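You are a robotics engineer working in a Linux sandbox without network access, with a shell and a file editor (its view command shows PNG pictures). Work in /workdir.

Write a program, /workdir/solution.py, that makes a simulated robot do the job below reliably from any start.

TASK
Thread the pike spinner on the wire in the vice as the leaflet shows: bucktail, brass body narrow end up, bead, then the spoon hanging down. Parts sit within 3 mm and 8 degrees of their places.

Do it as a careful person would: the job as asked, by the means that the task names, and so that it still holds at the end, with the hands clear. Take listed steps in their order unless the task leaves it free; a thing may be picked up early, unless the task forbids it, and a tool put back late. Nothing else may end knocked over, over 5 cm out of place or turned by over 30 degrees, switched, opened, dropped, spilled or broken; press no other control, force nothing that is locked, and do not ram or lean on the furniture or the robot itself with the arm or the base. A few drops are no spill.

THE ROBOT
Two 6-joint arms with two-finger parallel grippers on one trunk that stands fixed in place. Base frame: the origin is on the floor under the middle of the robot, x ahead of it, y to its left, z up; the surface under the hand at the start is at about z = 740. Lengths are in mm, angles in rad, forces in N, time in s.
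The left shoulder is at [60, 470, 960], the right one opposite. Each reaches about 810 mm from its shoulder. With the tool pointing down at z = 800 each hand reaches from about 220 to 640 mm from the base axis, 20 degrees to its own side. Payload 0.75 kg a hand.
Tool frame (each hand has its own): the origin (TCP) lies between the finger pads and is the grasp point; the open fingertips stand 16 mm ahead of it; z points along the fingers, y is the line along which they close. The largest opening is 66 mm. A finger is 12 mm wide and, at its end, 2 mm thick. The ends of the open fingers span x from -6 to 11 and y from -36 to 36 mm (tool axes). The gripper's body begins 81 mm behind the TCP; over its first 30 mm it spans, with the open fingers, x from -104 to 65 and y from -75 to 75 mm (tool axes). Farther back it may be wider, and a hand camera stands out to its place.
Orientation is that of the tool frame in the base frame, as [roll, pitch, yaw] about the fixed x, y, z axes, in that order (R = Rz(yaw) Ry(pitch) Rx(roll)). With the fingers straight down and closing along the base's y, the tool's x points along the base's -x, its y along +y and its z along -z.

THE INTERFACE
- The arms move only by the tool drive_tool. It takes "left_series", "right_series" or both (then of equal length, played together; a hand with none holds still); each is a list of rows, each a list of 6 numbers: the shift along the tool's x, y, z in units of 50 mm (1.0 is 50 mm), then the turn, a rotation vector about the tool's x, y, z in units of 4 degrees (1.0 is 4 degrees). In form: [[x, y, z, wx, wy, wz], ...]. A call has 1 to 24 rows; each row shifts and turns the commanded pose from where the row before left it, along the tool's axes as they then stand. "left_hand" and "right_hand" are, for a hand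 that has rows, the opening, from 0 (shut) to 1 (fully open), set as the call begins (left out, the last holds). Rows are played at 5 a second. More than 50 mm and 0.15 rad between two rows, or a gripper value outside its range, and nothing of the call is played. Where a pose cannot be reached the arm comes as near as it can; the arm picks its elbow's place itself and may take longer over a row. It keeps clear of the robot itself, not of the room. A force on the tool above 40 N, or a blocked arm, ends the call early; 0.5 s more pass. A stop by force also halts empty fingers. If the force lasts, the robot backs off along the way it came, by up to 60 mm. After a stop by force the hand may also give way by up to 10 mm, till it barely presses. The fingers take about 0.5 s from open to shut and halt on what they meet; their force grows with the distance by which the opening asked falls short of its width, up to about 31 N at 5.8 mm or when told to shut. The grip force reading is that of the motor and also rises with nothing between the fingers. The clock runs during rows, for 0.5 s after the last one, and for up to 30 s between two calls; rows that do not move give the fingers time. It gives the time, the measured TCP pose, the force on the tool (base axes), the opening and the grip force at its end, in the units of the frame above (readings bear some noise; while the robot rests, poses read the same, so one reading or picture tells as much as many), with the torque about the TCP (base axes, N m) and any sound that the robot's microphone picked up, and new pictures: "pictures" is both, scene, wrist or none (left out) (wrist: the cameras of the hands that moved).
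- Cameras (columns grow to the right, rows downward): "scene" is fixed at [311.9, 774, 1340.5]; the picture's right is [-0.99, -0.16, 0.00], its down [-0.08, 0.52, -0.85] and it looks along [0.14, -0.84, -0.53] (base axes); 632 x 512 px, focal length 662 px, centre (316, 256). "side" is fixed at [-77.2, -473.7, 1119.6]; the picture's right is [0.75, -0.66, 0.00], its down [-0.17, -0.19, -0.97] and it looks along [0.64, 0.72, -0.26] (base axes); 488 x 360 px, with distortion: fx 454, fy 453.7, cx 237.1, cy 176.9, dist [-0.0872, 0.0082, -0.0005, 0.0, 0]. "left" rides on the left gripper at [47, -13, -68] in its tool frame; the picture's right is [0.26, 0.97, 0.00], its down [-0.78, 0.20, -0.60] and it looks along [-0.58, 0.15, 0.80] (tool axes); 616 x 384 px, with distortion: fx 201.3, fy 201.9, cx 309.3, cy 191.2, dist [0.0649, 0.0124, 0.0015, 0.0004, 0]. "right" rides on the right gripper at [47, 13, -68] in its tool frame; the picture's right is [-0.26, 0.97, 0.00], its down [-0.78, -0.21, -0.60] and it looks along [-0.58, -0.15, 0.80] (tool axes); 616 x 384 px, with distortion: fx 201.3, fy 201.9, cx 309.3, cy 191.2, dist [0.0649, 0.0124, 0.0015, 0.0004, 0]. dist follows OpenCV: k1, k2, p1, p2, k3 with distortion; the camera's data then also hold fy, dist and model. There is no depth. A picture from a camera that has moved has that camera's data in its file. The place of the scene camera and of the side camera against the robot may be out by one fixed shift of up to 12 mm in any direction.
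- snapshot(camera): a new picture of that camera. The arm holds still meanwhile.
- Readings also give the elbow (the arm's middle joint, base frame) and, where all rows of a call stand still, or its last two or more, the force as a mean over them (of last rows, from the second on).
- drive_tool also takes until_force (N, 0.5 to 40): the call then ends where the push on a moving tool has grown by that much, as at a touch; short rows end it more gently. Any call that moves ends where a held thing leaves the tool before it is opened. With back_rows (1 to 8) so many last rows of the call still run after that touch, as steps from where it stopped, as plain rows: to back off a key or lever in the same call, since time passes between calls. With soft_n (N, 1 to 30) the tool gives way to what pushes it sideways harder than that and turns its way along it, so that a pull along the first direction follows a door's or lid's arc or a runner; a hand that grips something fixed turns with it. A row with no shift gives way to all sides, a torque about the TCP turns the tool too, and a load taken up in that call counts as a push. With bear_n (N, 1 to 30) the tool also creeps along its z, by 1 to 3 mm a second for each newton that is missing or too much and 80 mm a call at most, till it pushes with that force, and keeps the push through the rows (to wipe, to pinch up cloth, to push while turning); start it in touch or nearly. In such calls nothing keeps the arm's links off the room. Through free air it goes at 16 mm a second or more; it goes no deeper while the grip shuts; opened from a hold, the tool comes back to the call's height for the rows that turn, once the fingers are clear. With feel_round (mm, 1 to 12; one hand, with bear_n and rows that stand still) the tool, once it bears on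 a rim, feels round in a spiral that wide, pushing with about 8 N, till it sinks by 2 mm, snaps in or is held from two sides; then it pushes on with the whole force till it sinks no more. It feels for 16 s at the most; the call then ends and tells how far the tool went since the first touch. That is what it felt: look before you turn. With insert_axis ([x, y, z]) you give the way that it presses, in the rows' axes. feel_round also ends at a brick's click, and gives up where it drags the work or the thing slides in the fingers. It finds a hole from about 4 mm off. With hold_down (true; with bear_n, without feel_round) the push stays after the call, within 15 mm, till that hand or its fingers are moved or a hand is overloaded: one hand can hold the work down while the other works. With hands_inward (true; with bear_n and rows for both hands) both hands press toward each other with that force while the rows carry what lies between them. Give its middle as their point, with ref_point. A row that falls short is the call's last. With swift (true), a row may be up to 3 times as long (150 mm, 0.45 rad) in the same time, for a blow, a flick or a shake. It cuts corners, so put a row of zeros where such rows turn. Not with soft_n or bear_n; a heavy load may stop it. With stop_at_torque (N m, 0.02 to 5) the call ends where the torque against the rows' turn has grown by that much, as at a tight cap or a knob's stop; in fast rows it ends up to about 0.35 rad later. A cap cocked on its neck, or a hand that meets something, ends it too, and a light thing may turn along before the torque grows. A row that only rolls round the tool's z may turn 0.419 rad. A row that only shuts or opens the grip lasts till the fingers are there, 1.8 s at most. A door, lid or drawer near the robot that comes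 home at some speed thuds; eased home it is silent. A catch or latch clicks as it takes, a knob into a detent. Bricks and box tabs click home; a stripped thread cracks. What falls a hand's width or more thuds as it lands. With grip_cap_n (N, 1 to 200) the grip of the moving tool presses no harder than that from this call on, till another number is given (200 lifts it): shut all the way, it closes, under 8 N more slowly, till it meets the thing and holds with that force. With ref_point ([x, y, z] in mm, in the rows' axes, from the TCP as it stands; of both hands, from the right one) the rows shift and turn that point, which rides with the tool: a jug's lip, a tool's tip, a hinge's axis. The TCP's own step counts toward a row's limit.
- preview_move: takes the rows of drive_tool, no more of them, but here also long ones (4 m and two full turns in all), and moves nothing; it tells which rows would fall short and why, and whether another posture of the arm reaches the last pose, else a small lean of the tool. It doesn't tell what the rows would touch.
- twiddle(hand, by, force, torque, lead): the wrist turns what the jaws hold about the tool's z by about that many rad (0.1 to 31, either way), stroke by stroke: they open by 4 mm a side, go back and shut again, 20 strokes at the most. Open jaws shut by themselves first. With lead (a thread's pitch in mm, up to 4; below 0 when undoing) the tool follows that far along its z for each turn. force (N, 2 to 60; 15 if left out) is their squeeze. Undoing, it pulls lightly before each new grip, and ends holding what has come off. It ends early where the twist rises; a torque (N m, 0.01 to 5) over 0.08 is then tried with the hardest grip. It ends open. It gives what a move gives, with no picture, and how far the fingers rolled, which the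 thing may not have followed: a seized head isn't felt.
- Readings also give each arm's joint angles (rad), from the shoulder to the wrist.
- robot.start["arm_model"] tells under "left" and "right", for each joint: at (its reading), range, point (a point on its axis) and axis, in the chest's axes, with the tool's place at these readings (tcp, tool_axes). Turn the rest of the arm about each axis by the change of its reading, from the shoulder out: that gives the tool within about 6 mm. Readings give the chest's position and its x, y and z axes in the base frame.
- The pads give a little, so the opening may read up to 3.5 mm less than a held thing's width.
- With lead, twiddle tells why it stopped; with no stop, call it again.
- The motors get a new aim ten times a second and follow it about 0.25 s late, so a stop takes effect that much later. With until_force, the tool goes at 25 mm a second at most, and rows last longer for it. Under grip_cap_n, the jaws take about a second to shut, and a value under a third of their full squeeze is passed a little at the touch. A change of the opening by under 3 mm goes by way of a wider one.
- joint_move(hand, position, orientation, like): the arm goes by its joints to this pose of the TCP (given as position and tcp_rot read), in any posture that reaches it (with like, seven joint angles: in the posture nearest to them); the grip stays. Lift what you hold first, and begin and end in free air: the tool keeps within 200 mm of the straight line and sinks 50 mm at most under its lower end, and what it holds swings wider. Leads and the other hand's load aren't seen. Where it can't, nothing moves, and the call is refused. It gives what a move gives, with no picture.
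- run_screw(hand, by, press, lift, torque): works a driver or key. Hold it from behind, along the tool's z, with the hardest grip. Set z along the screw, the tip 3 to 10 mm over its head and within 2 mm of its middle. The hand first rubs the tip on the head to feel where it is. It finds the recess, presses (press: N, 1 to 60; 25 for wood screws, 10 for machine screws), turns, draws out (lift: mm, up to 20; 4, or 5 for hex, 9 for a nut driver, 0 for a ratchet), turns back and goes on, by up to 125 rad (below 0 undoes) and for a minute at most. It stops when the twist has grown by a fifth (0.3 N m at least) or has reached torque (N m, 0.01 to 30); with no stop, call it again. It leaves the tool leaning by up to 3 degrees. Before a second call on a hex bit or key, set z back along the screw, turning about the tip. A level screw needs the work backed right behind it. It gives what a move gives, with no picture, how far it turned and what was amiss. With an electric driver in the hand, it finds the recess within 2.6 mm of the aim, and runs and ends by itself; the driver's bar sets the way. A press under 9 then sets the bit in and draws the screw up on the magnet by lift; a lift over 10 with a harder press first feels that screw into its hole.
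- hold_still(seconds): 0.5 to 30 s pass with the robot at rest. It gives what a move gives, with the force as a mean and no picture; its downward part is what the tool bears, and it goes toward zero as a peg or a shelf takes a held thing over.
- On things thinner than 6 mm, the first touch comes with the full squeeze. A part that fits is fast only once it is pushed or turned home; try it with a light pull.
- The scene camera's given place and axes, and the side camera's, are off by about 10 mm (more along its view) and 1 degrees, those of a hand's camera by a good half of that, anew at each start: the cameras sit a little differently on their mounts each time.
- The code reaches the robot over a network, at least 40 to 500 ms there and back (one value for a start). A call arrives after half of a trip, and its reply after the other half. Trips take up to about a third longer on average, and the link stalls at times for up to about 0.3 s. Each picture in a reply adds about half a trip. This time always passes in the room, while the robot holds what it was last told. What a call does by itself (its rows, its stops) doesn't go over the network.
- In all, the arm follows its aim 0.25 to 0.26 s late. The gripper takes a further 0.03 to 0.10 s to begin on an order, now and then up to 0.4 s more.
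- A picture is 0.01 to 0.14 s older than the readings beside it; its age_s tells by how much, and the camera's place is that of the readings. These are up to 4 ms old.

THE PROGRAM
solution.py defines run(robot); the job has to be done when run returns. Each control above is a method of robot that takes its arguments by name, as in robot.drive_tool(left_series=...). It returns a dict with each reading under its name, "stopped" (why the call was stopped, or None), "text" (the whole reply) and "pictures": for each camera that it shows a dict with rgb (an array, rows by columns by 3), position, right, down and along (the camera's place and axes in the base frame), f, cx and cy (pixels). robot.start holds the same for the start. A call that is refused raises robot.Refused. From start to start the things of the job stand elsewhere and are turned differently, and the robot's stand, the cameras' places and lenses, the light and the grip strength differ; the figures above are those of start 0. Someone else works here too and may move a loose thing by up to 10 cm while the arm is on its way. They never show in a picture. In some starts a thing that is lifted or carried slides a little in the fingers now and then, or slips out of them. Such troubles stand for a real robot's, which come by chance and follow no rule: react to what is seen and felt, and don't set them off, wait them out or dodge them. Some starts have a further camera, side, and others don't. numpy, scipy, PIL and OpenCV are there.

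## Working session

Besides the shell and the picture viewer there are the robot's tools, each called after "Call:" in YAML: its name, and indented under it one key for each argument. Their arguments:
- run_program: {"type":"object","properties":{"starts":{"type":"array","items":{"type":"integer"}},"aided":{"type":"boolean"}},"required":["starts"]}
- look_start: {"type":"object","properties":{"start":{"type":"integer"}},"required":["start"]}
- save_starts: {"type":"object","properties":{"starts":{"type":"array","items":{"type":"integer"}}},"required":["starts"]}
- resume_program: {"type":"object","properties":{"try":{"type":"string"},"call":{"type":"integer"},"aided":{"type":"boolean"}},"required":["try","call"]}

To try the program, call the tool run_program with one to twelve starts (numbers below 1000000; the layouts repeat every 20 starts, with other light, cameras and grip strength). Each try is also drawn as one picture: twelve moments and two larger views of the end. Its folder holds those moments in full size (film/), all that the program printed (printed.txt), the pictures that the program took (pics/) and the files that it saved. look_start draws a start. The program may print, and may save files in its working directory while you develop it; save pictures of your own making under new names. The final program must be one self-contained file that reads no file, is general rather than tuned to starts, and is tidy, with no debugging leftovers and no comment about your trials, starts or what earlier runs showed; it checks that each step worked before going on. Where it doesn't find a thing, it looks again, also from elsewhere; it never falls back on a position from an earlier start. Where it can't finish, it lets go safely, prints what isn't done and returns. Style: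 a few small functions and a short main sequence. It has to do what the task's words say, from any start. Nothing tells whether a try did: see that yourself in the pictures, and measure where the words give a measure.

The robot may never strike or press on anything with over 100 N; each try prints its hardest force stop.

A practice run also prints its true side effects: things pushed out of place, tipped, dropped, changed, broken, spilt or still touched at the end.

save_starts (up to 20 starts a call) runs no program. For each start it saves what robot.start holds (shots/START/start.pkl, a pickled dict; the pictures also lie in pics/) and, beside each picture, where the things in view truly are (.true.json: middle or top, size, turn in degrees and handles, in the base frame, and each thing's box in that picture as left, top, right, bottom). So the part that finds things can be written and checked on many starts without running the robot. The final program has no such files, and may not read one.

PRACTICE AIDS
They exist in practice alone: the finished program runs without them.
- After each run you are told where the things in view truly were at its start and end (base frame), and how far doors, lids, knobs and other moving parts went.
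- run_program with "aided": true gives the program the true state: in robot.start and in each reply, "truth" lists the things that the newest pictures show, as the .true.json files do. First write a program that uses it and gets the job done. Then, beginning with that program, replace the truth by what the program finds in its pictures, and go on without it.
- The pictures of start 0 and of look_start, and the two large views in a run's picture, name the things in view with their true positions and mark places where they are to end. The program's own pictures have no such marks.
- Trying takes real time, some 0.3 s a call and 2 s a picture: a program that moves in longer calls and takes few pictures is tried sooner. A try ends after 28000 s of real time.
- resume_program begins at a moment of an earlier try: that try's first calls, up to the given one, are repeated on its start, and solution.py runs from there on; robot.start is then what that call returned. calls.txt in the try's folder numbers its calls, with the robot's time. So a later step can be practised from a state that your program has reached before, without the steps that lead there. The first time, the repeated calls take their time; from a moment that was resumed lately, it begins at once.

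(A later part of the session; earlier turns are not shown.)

View /workdir/v/scene0.png

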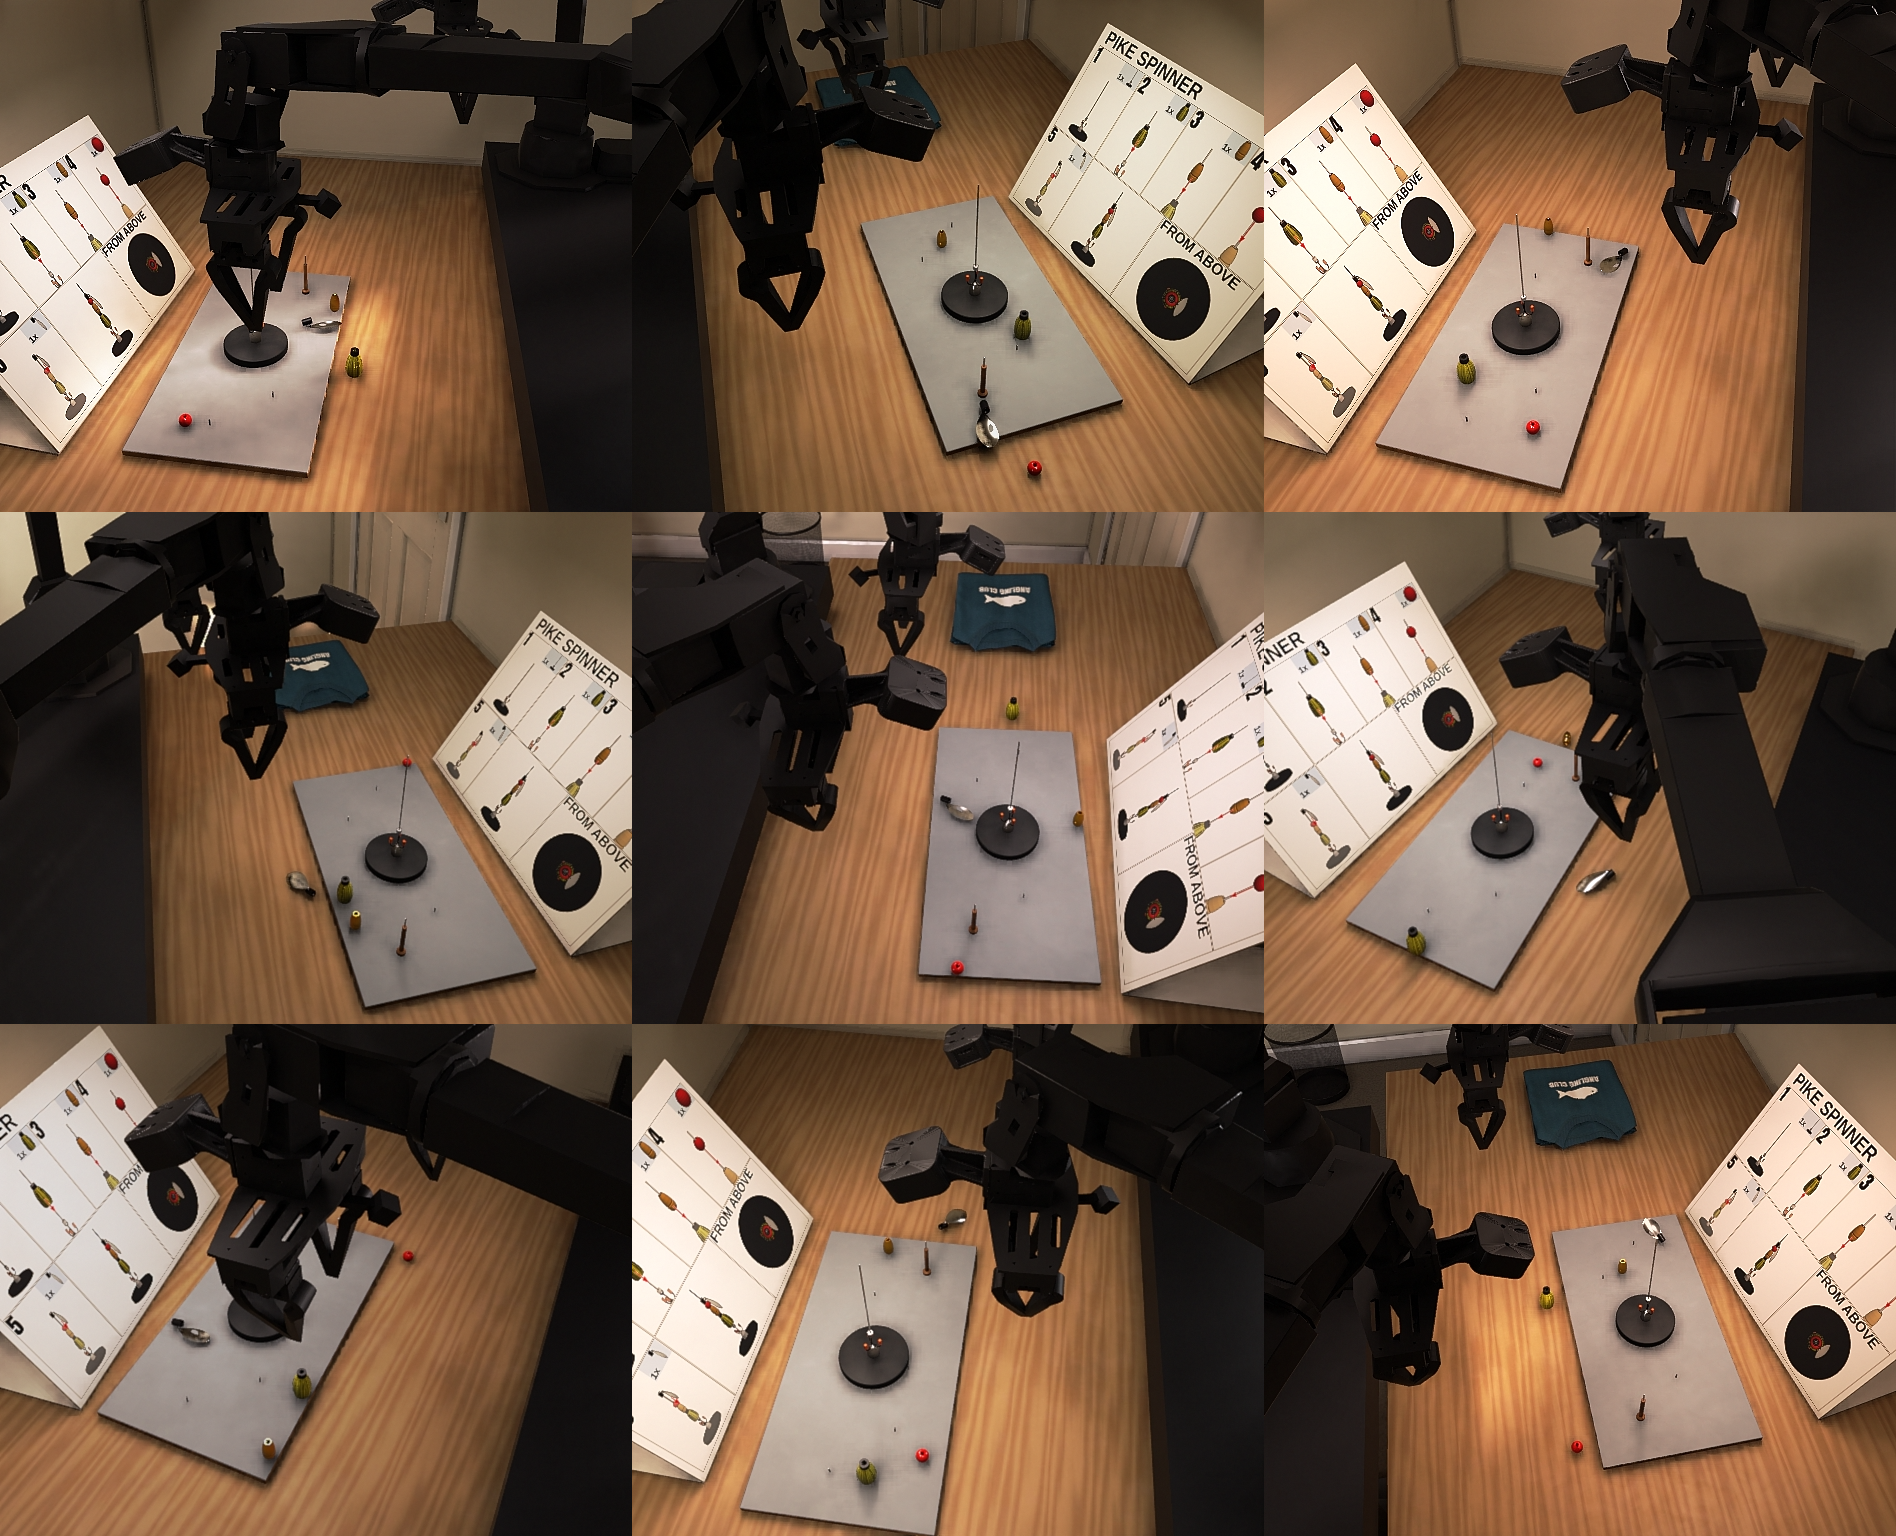

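View /workdir/v/side1.png

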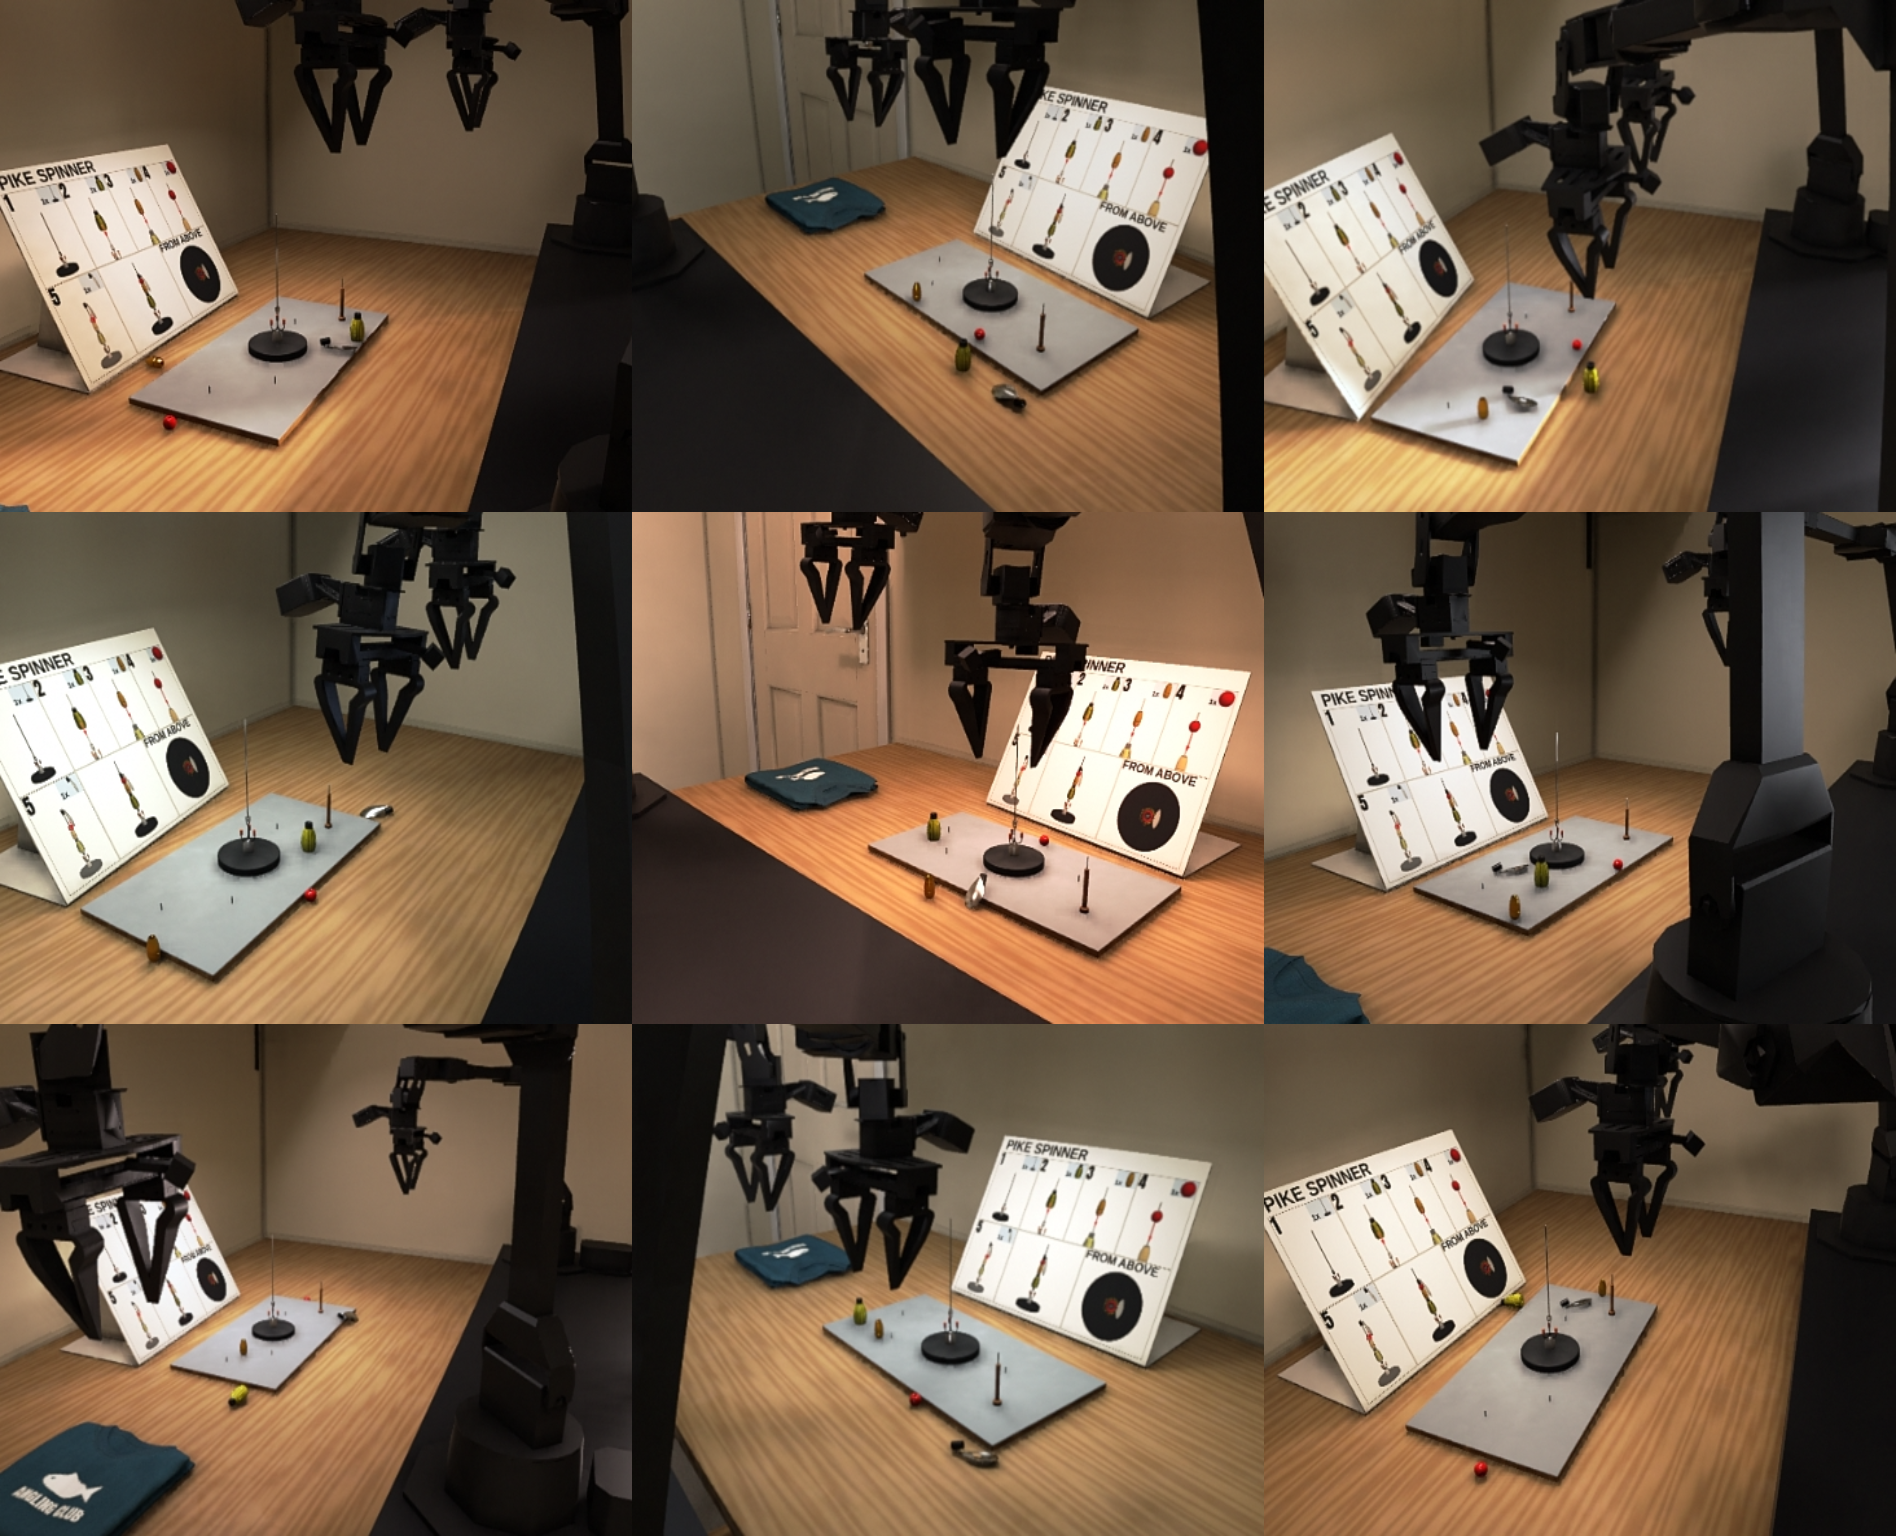

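```bash
cd /workdir; python3 -c "
import pickle,cv2,numpy as np,json
d=pickle.load(open('shots/1/start.pkl','rb'))
im=d['pictures']['scene']['rgb'][...,::-1]
cv2.imwrite('v/a.png',cv2.resize(im[10:400,370:632],None,fx=3.5,fy=3.5,interpolation=cv2.INTER_CUBIC))
ims=[]
for s in range(20):
    d=pickle.load(open(f'shots/{s}/start.pkl','rb'))
    im=d['pictures']['scene']['rgb'][...,::-1]
    im=cv2.copyMakeBorder(im,40,40,40,40,0)
    o=np.zeros((64,64,3),np.uint8)
    for t in json.load(open(f'shots/{s}/pics/000_scene.true.json'))['things']:
        if t['name']=='spinner spoon':
            b=t['box'];x=(b[0]+b[2])//2+40;y=(b[1]+b[3])//2+40
            o=im[y-32:y+32,x-32:x+32]
    o=cv2.resize(o,(320,320),interpolation=cv2.INTER_CUBIC);cv2.putText(o,str(s),(5,20),0,.7,(0,255,0),2)
    ims.append(o)
cv2.imwrite('v/b.png',np.vstack([np.hstack(ims[i*5:i*5+5]) for i in range(4)]))
"
```

```text
(no output)
```

View /workdir/v/a.png

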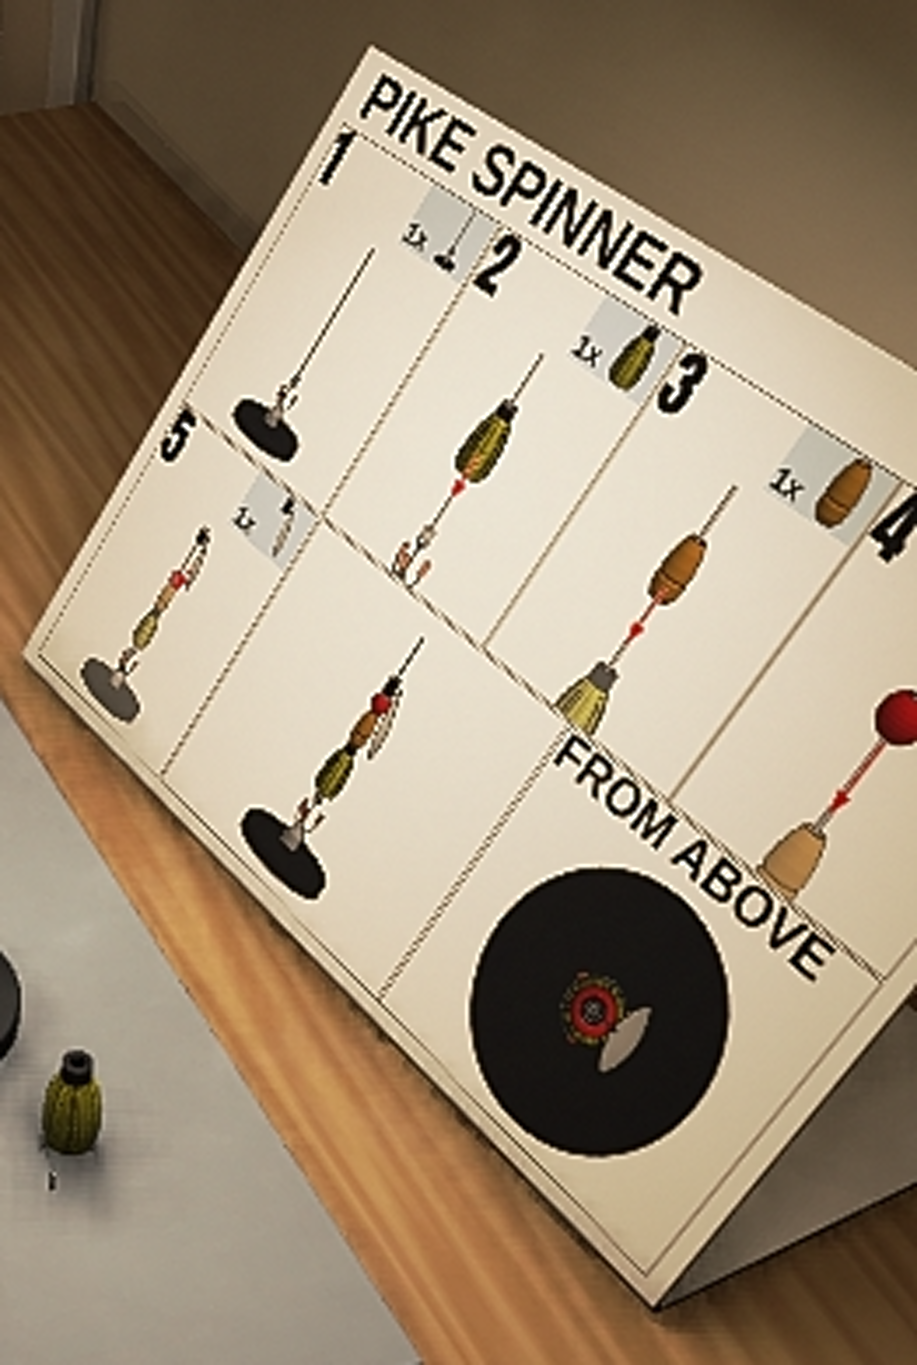

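View /workdir/v/b.png

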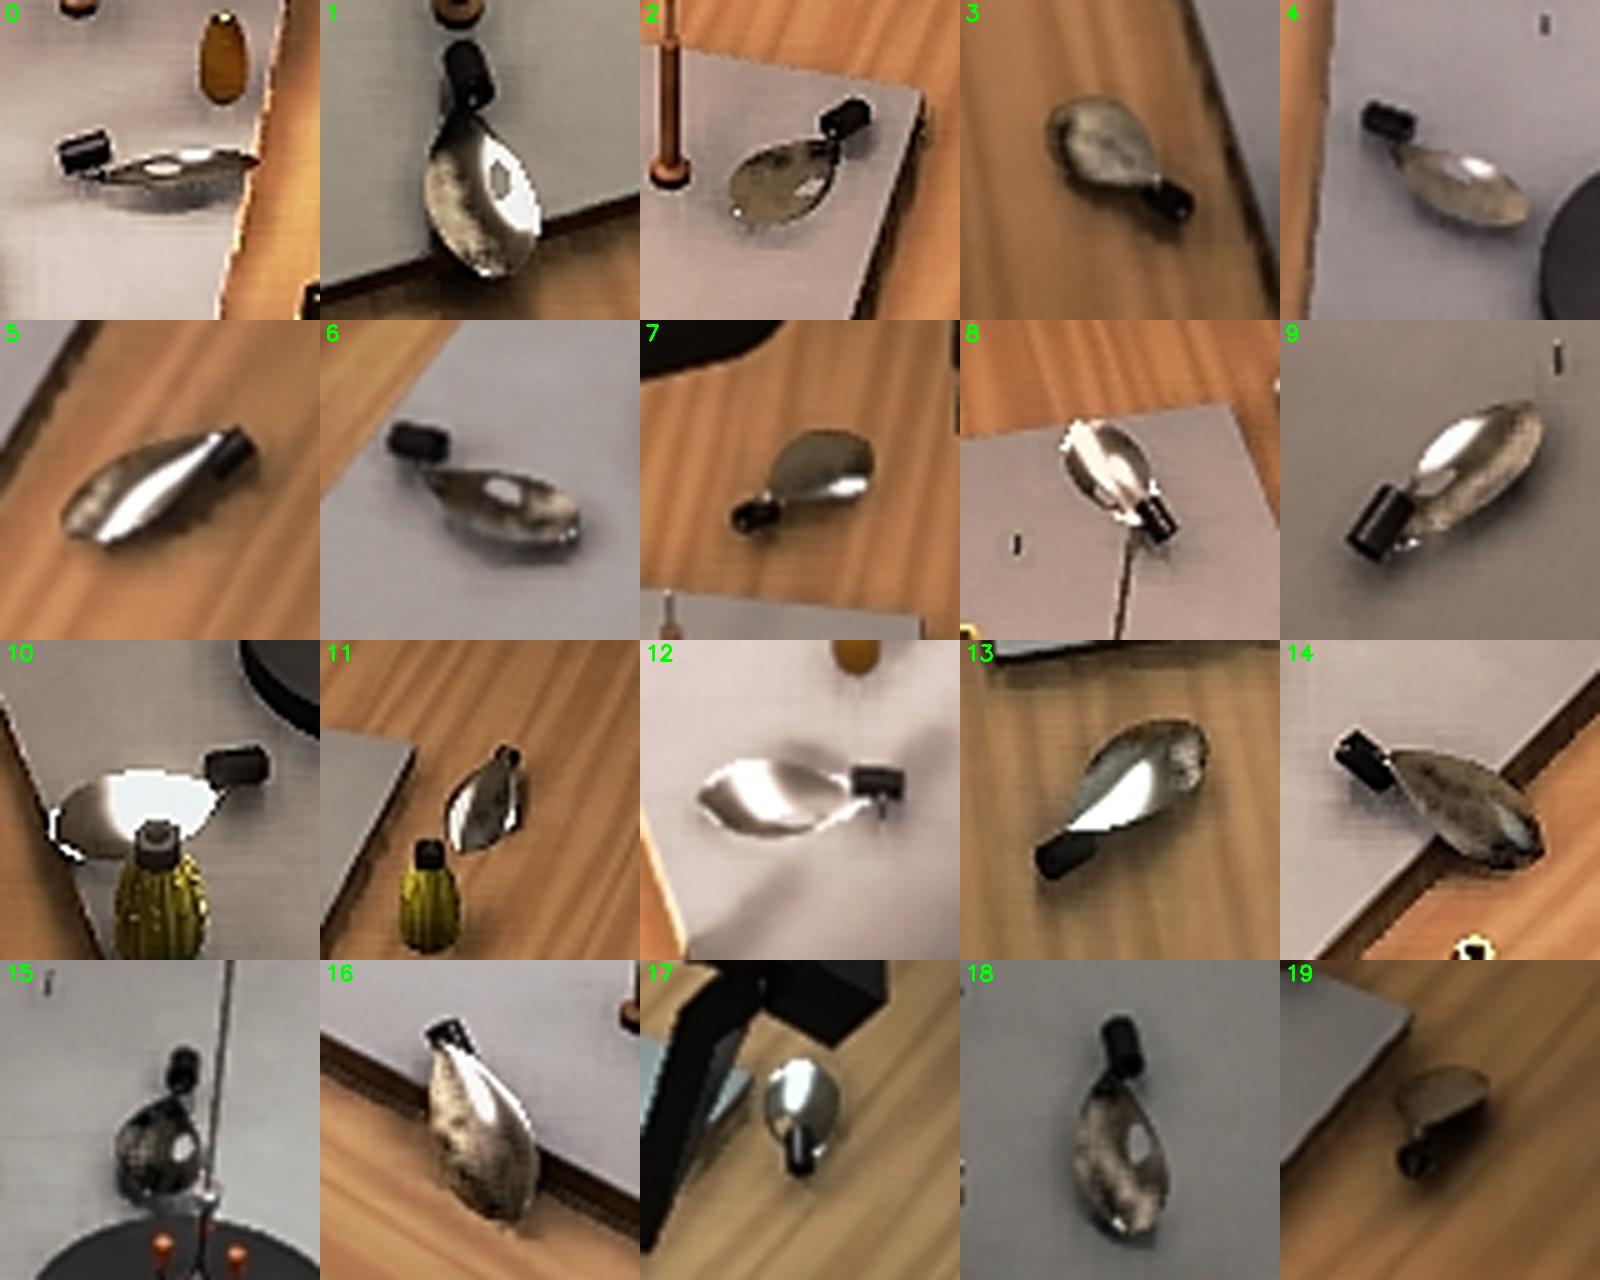

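Call:
look_start:
  start: 4

```text
time: 0.0
left_position: [374.8, 183.2, 993.5]
left_tcp_rot: [3.128, -0.017, 3.14]
left_ft_force: [0.5, 0.6, 0.1]
left_wrist_torque: [-0.03, -0.01, 0.03]
left_grip_width: 66.1
left_gripper_force: 0.1
left_joint angles: [0.738, 0.257, 0.0, 1.454, 0.002, 1.454, 0.735]
left_elbow: [156.9, 379.3, 1233.7]
right_position: [333.3, -115.5, 1037.1]
right_tcp_rot: [-3.126, -0.014, -3.136]
right_ft_force: [0.1, -0.7, -0.7]
right_wrist_torque: [0.0, 0.01, -0.03]
right_grip_width: 65.6
right_gripper_force: 0.1
right_joint angles: [0.915, 0.325, 0.0, 1.21, 0.002, 1.63, 0.908]
right_elbow: [150.6, -349.2, 1226.3]
chest position: [-0.0, -0.1, 960.0]
chest axes: [[1.0, 0.0004, 0.0], [-0.0004, 1.0, 0.0], [0.0, 0.0, 1.0]]
pictures: runs/002_start4/pics/000_scene.png, runs/002_start4/pics/000_right.png, runs/002_start4/pics/000_left.png, runs/002_start4/pics/000_side.png
```

View /workdir/runs/002_start4/pics/000_scene.png

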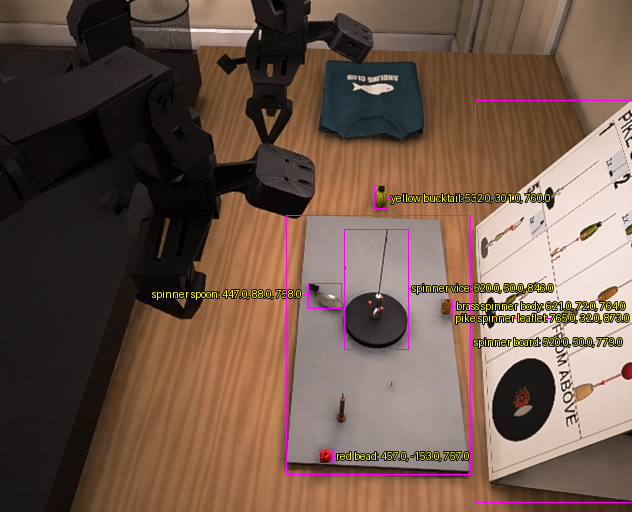

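```bash
cd /workdir; ls -R runs | head -30; python3 -c "
import pickle,cv2,numpy as np,json
d=pickle.load(open('shots/4/start.pkl','rb'))
a=d['pictures']
cv2.imwrite('v/a.png',cv2.resize(np.vstack([a['left']['rgb'],a['right']['rgb']])[...,::-1],None,fx=2,fy=2,interpolation=cv2.INTER_CUBIC))
"; pip list 2>/dev/null; which gcc g++ cc clang
```

```text
runs:
002_start4

runs/002_start4:
pics

runs/002_start4/pics:
000_left.json
000_left.png
000_right.json
000_right.png
000_scene.json
000_scene.png
000_side.json
000_side.pngwhich: no gcc in (/usr/local/sbin:/usr/local/bin:/usr/sbin:/usr/bin:/sbin:/bin)
which: no g++ in (/usr/local/sbin:/usr/local/bin:/usr/sbin:/usr/bin:/sbin:/bin)
which: no cc in (/usr/local/sbin:/usr/local/bin:/usr/sbin:/usr/bin:/sbin:/bin)
which: no clang in (/usr/local/sbin:/usr/local/bin:/usr/sbin:/usr/bin:/sbin:/bin)
```

View /workdir/v/a.png

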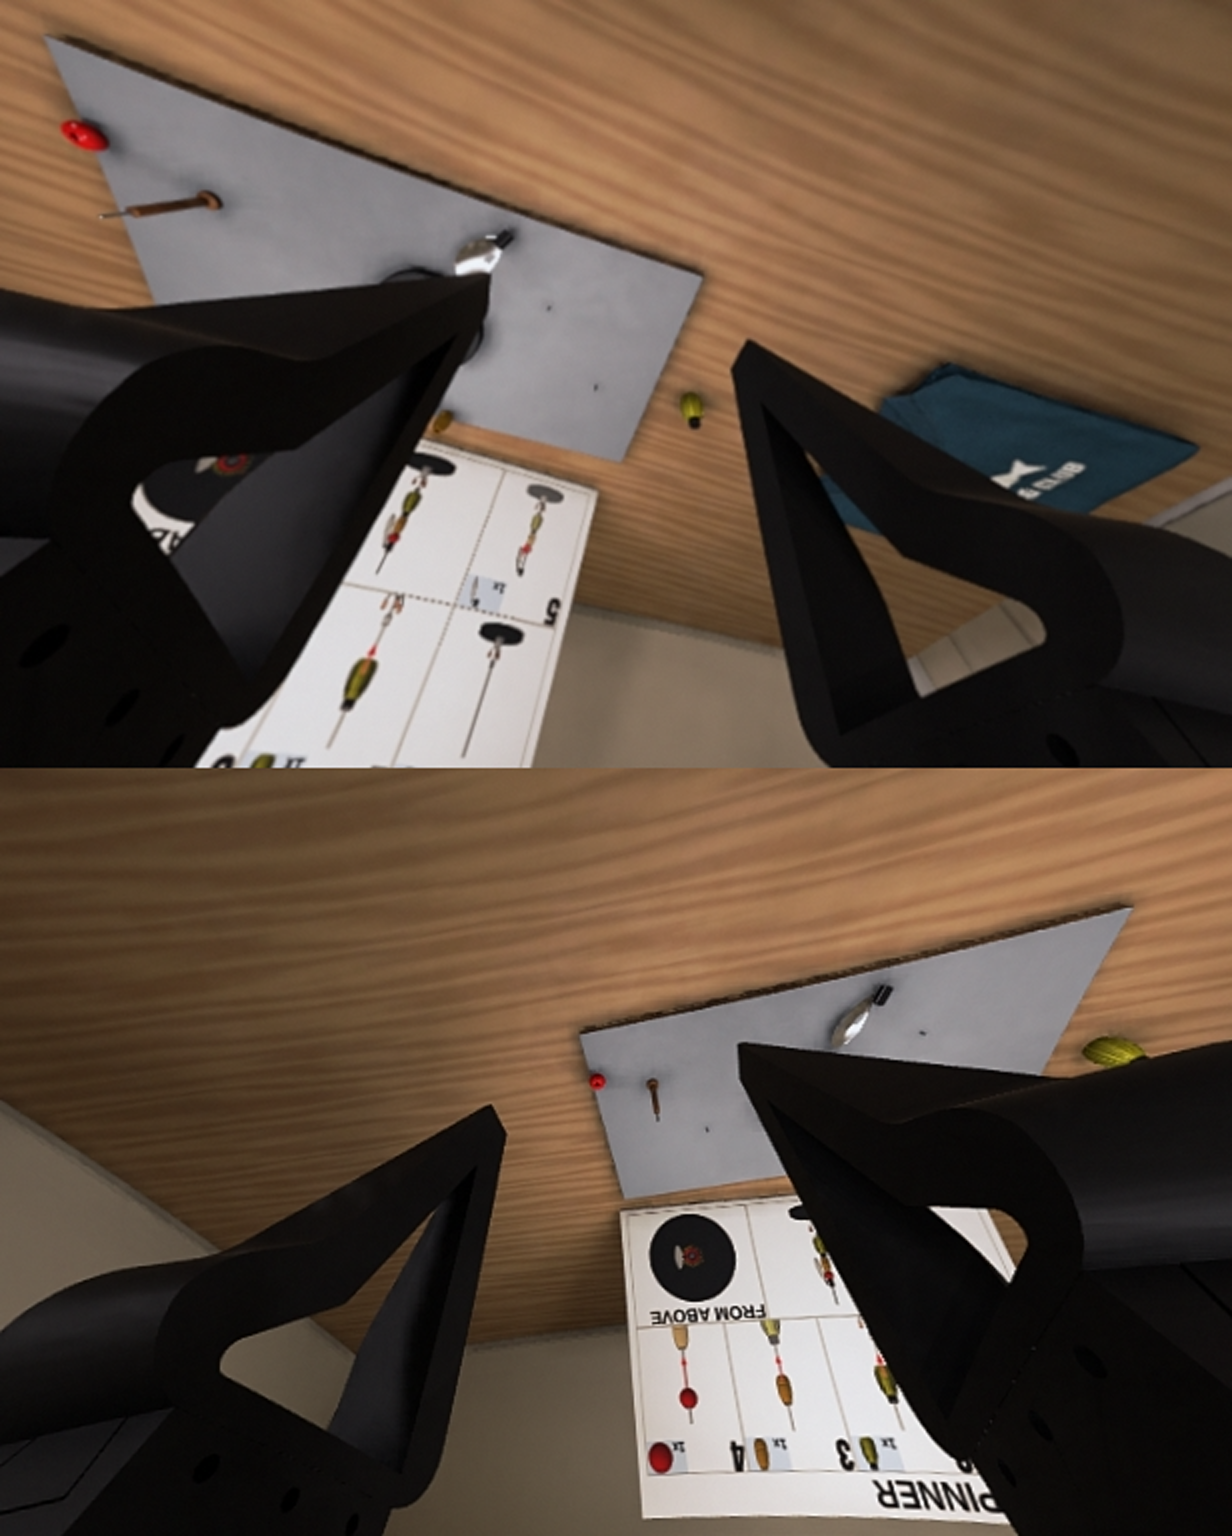

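```bash
cd /workdir; mkdir -p dev; cat > solution.py <<'EOF'
import numpy as np, pickle, os, sys, time
from scipy.spatial.transform import Rotation as Rot
np.set_printoptions(precision=2, suppress=True)
def pose(r,h): return np.array(r[h+'_position']), Rot.from_euler('xyz',r[h+'_tcp_rot']).as_matrix()
def toolR(az,th):
    R0=np.diag([-1.,1,-1])
    return Rot.from_euler('z',az,degrees=True).as_matrix()@Rot.from_euler('y',-th,degrees=True).as_matrix()@R0
def rows(p0,R0,p1,R1,step=30,rs=0.12):
    w=Rot.from_matrix(R0.T@R1).as_rotvec()
    n=int(max(1,np.ceil(np.linalg.norm(p1-p0)/step),np.ceil(np.linalg.norm(w)/rs)))
    out=[];R=R0
    for i in range(n):
        out.append(list(R.T@(p1-p0)/n/50)+list(np.degrees(w/n)/4))
        R=R@Rot.from_rotvec(w/n).as_matrix()
    return out
def run(robot):
    print(os.getcwd(), os.listdir('.'), [m for m in dir(robot) if not m.startswith('_')])
    r=robot.start
    print(r.get('truth'))
    cmd={h:pose(r,h) for h in('left','right')}
    def go(h,p,R,pics=None,**k):
        p=np.array(p,float)
        rs=rows(*cmd[h],p,R)
        while rs:
            kw={h+'_series':rs[:24]}; rs=rs[24:]
            if pics and not rs: kw['pictures']=pics
            r=robot.drive_tool(**kw,**k)
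        cmd[h]=(p,R)
        q,Q=pose(r,h)
        print(h,'t',r['time'],'err',q-p,np.degrees(Rot.from_matrix(Q@R.T).as_rotvec()),r[h+'_ft_force'],r['stopped'])
        return r
    r=go('left',[400,140,900],toolR(-45,45),'both'); print(r['text']); print(r.keys())
    print(robot.preview_move(left_series=[[0,0,8,0,0,0]]))
    r=go('left',[430,105,800],toolR(-45,45),'wrist')
    r=go('left',[447,88,790],toolR(-45,20),'wrist')
    r=go('left',[400,140,900],toolR(-45,45))
    r=go('left',[500,70,950],toolR(-45,90),'both')
    for i in range(8):
        r=go('left',[500+0.5*(i+1),70,950],toolR(-45,90))
    for i in range(12):
        r=go('left',[504-0.5*(i+1),70,950],toolR(-45,90))
    for i in range(8):
        r=go('left',[498,70,950+1*(i+1)],toolR(-45,90))
    r=robot.hold_still(seconds=2); print(r['text'])
    r=go('left',[490,80,860],toolR(-45,90),'wrist')
    r=go('left',[400,200,900],toolR(-45,45))
    r=go('left',[520,310,790],toolR(-20,45),'wrist')
    r=go('left',[520,310,850],toolR(-20,45))
    r=go('left',[600,90,800],toolR(-35,45),'wrist')
    r=go('right',[445,-165,780],toolR(40,45),'wrist')
    r=go('right',[445,-165,780],toolR(40,45),'wrist',right_hand=0.3)
    r=go('right',[445,-165,780],toolR(40,45),'wrist',right_hand=0.0)
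    r=robot.snapshot(camera='right'); print(r.keys(), r['text'])
EOF
```

```text
(no output)
```

Call:
run_program:
  starts: [4]
  aided: true

```text
start 4: the program ran to its end; ended at 64 s after 44 calls; force stops 0; side effects: none; picture: runs/003_start4/film.png
truly, at the start (base frame, mm): yellow bucktail middle [532.0, 301.0, 760.0], turned 135.0 degrees; brass spinner body middle [621.0, 72.0, 764.0], turned 40.0 degrees; red bead middle [457.0, -153.0, 757.0], turned 59.0 degrees; spinner spoon middle [447.0, 88.0, 758.0], turned -71.0 degrees; spinner vice middle [520.0, 50.0, 846.0], turned -90.0 degrees; spinner board middle [520.0, 50.0, 779.0], turned -90.0 degrees; pike spinner leaflet middle [765.0, 32.0, 873.0], turned -95.0 degrees
truly, at the end (base frame, mm): yellow bucktail middle [532.0, 301.0, 760.0], turned 135.0 degrees; brass spinner body middle [621.0, 72.0, 764.0], turned 40.0 degrees; red bead middle [457.0, -153.0, 757.0], turned 59.0 degrees; spinner spoon middle [447.0, 88.0, 758.0], turned -71.0 degrees; spinner vice middle [520.0, 50.0, 846.0], turned -90.0 degrees; spinner board middle [520.0, 50.0, 779.0], turned -90.0 degrees; pike spinner leaflet middle [765.0, 32.0, 873.0], turned -95.0 degrees
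None
left t 28.9 err [ 2.6 -1.2  0.6] [ 0.5  -0.    0.19] [2.6, -1.9, -1.4] None
left t 29.9 err [ 2.6 -0.7 -0.3] [0.49 0.11 0.37] [2.5, -2.9, -0.1] None
left t 31.0 err [ 2.9 -0.1 -0.8] [0.35 0.17 0.42] [2.6, -2.1, -1.4] None
left t 32.1 err [ 3.3  0.  -0.9] [0.35 0.17 0.42] [3.3, -1.8, -0.1] None
left t 33.2 err [ 3.5  0.6 -1.6] [0.36 0.35 0.6 ] [3.6, -2.0, -1.5] None
left t 34.3 err [ 3.7  0.6 -1.8] [0.35 0.36 0.59] [2.4, -2.4, -1.7] None
left t 35.6 err [ 3.5  0.6 -2.9] [0.36 0.36 0.54] [2.4, -2.2, -1.6] None
left t 36.6 err [ 3.3  0.7 -3.8] [0.4  0.4  0.48] [3.1, -2.0, -2.7] None
left t 37.7 err [ 3.2  0.7 -5.3] [0.5  0.54 0.53] [2.7, -2.0, -2.5] None
left t 38.9 err [ 3.   0.7 -6.4] [0.5  0.53 0.59] [4.6, -2.6, -3.0] None
left t 40.0 err [ 2.9  0.7 -8.2] [0.67 0.69 0.53] [1.6, -1.5, -2.9] None
left t 41.2 err [ 2.8  0.7 -9.1] [0.76 0.77 0.47] [2.5, -2.4, -3.7] None
left t 42.2 err [ 2.8  0.4 -9.1] [0.76 0.76 0.48] [2.0, -0.6, -4.5] None
left t 43.3 err [ 2.7  0.3 -7.8] [0.68 0.59 0.48] [2.6, -2.3, -3.5] None
time: 46.2
left_position: [500.5, 70.3, 950.5]
left_tcp_rot: [3.056, 1.555, 2.278]
left_ft_force: [2.6, -2.5, -3.6]
left_mean force: [2.64, -2.2, -3.1]
left_wrist_torque: [-0.06, -0.03, 0.04]
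left_grip_width: 66.1
left_gripper_force: 0.1
left_joint angles: [0.716, 0.541, 0.0, 1.916, -0.08, -0.873, 0.049]
left_elbow: [215.9, 334.8, 1183.2]
right_position: [333.5, -115.5, 1037.3]
right_tcp_rot: [-3.126, -0.012, -3.137]
right_ft_force: [-0.6, -0.3, -0.7]
right_mean force: [-0.23, -0.37, -0.27]
right_wrist_torque: [0.01, 0.0, -0.04]
right_grip_width: 65.6
right_gripper_force: 0.1
right_joint angles: [0.915, 0.325, 0.0, 1.208, 0.0, 1.63, 0.908]
right_elbow: [151.7, -352.4, 1224.1]
chest position: [-0.0, -0.1, 960.0]
chest axes: [[1.0, 0.0, 0.0], [0.0, 1.0, 0.0], [0.0, 0.0, 1.0]]
left t 47.9 err [ 0.2 -2.   6. ] [0.21 0.18 0.14] [-0.8, 1.8, 2.2] None
left t 50.5 err [ 4.7 -8.7 -1.2] [-1.69 -1.11  0.18] [2.7, -1.8, -1.5] None
left t 52.9 err [  4.6 -12.8   2.7] [-1.86 -1.02 -0.06] [-3.1, 2.1, 2.0] None
left t 54.4 err [  4.1 -12.4  -2.7] [-1.6  -1.23 -0.02] [4.4, -2.4, -3.3] None
left t 56.4 err [-30.9  94.3  25.8] [-1.65 -0.98  6.71] [-5.3, 2.6, 2.2] None
right t 59.7 err [-17.3  11.2  46.2] [-2.11  6.99 -6.04] [1.4, 0.8, 1.3] None
right t 61.3 err [-17.6  11.5  45.2] [-2.25  6.9  -5.7 ] [0.1, 0.3, -0.8] None
right t 63.0 err [-17.9  11.7  44.9] [-2.35  6.7  -5.33] [0.0, 0.0, 1.2] None
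dict_keys(['stopped', 'text', 'taken', 'truth', 'pictures']) taken
```

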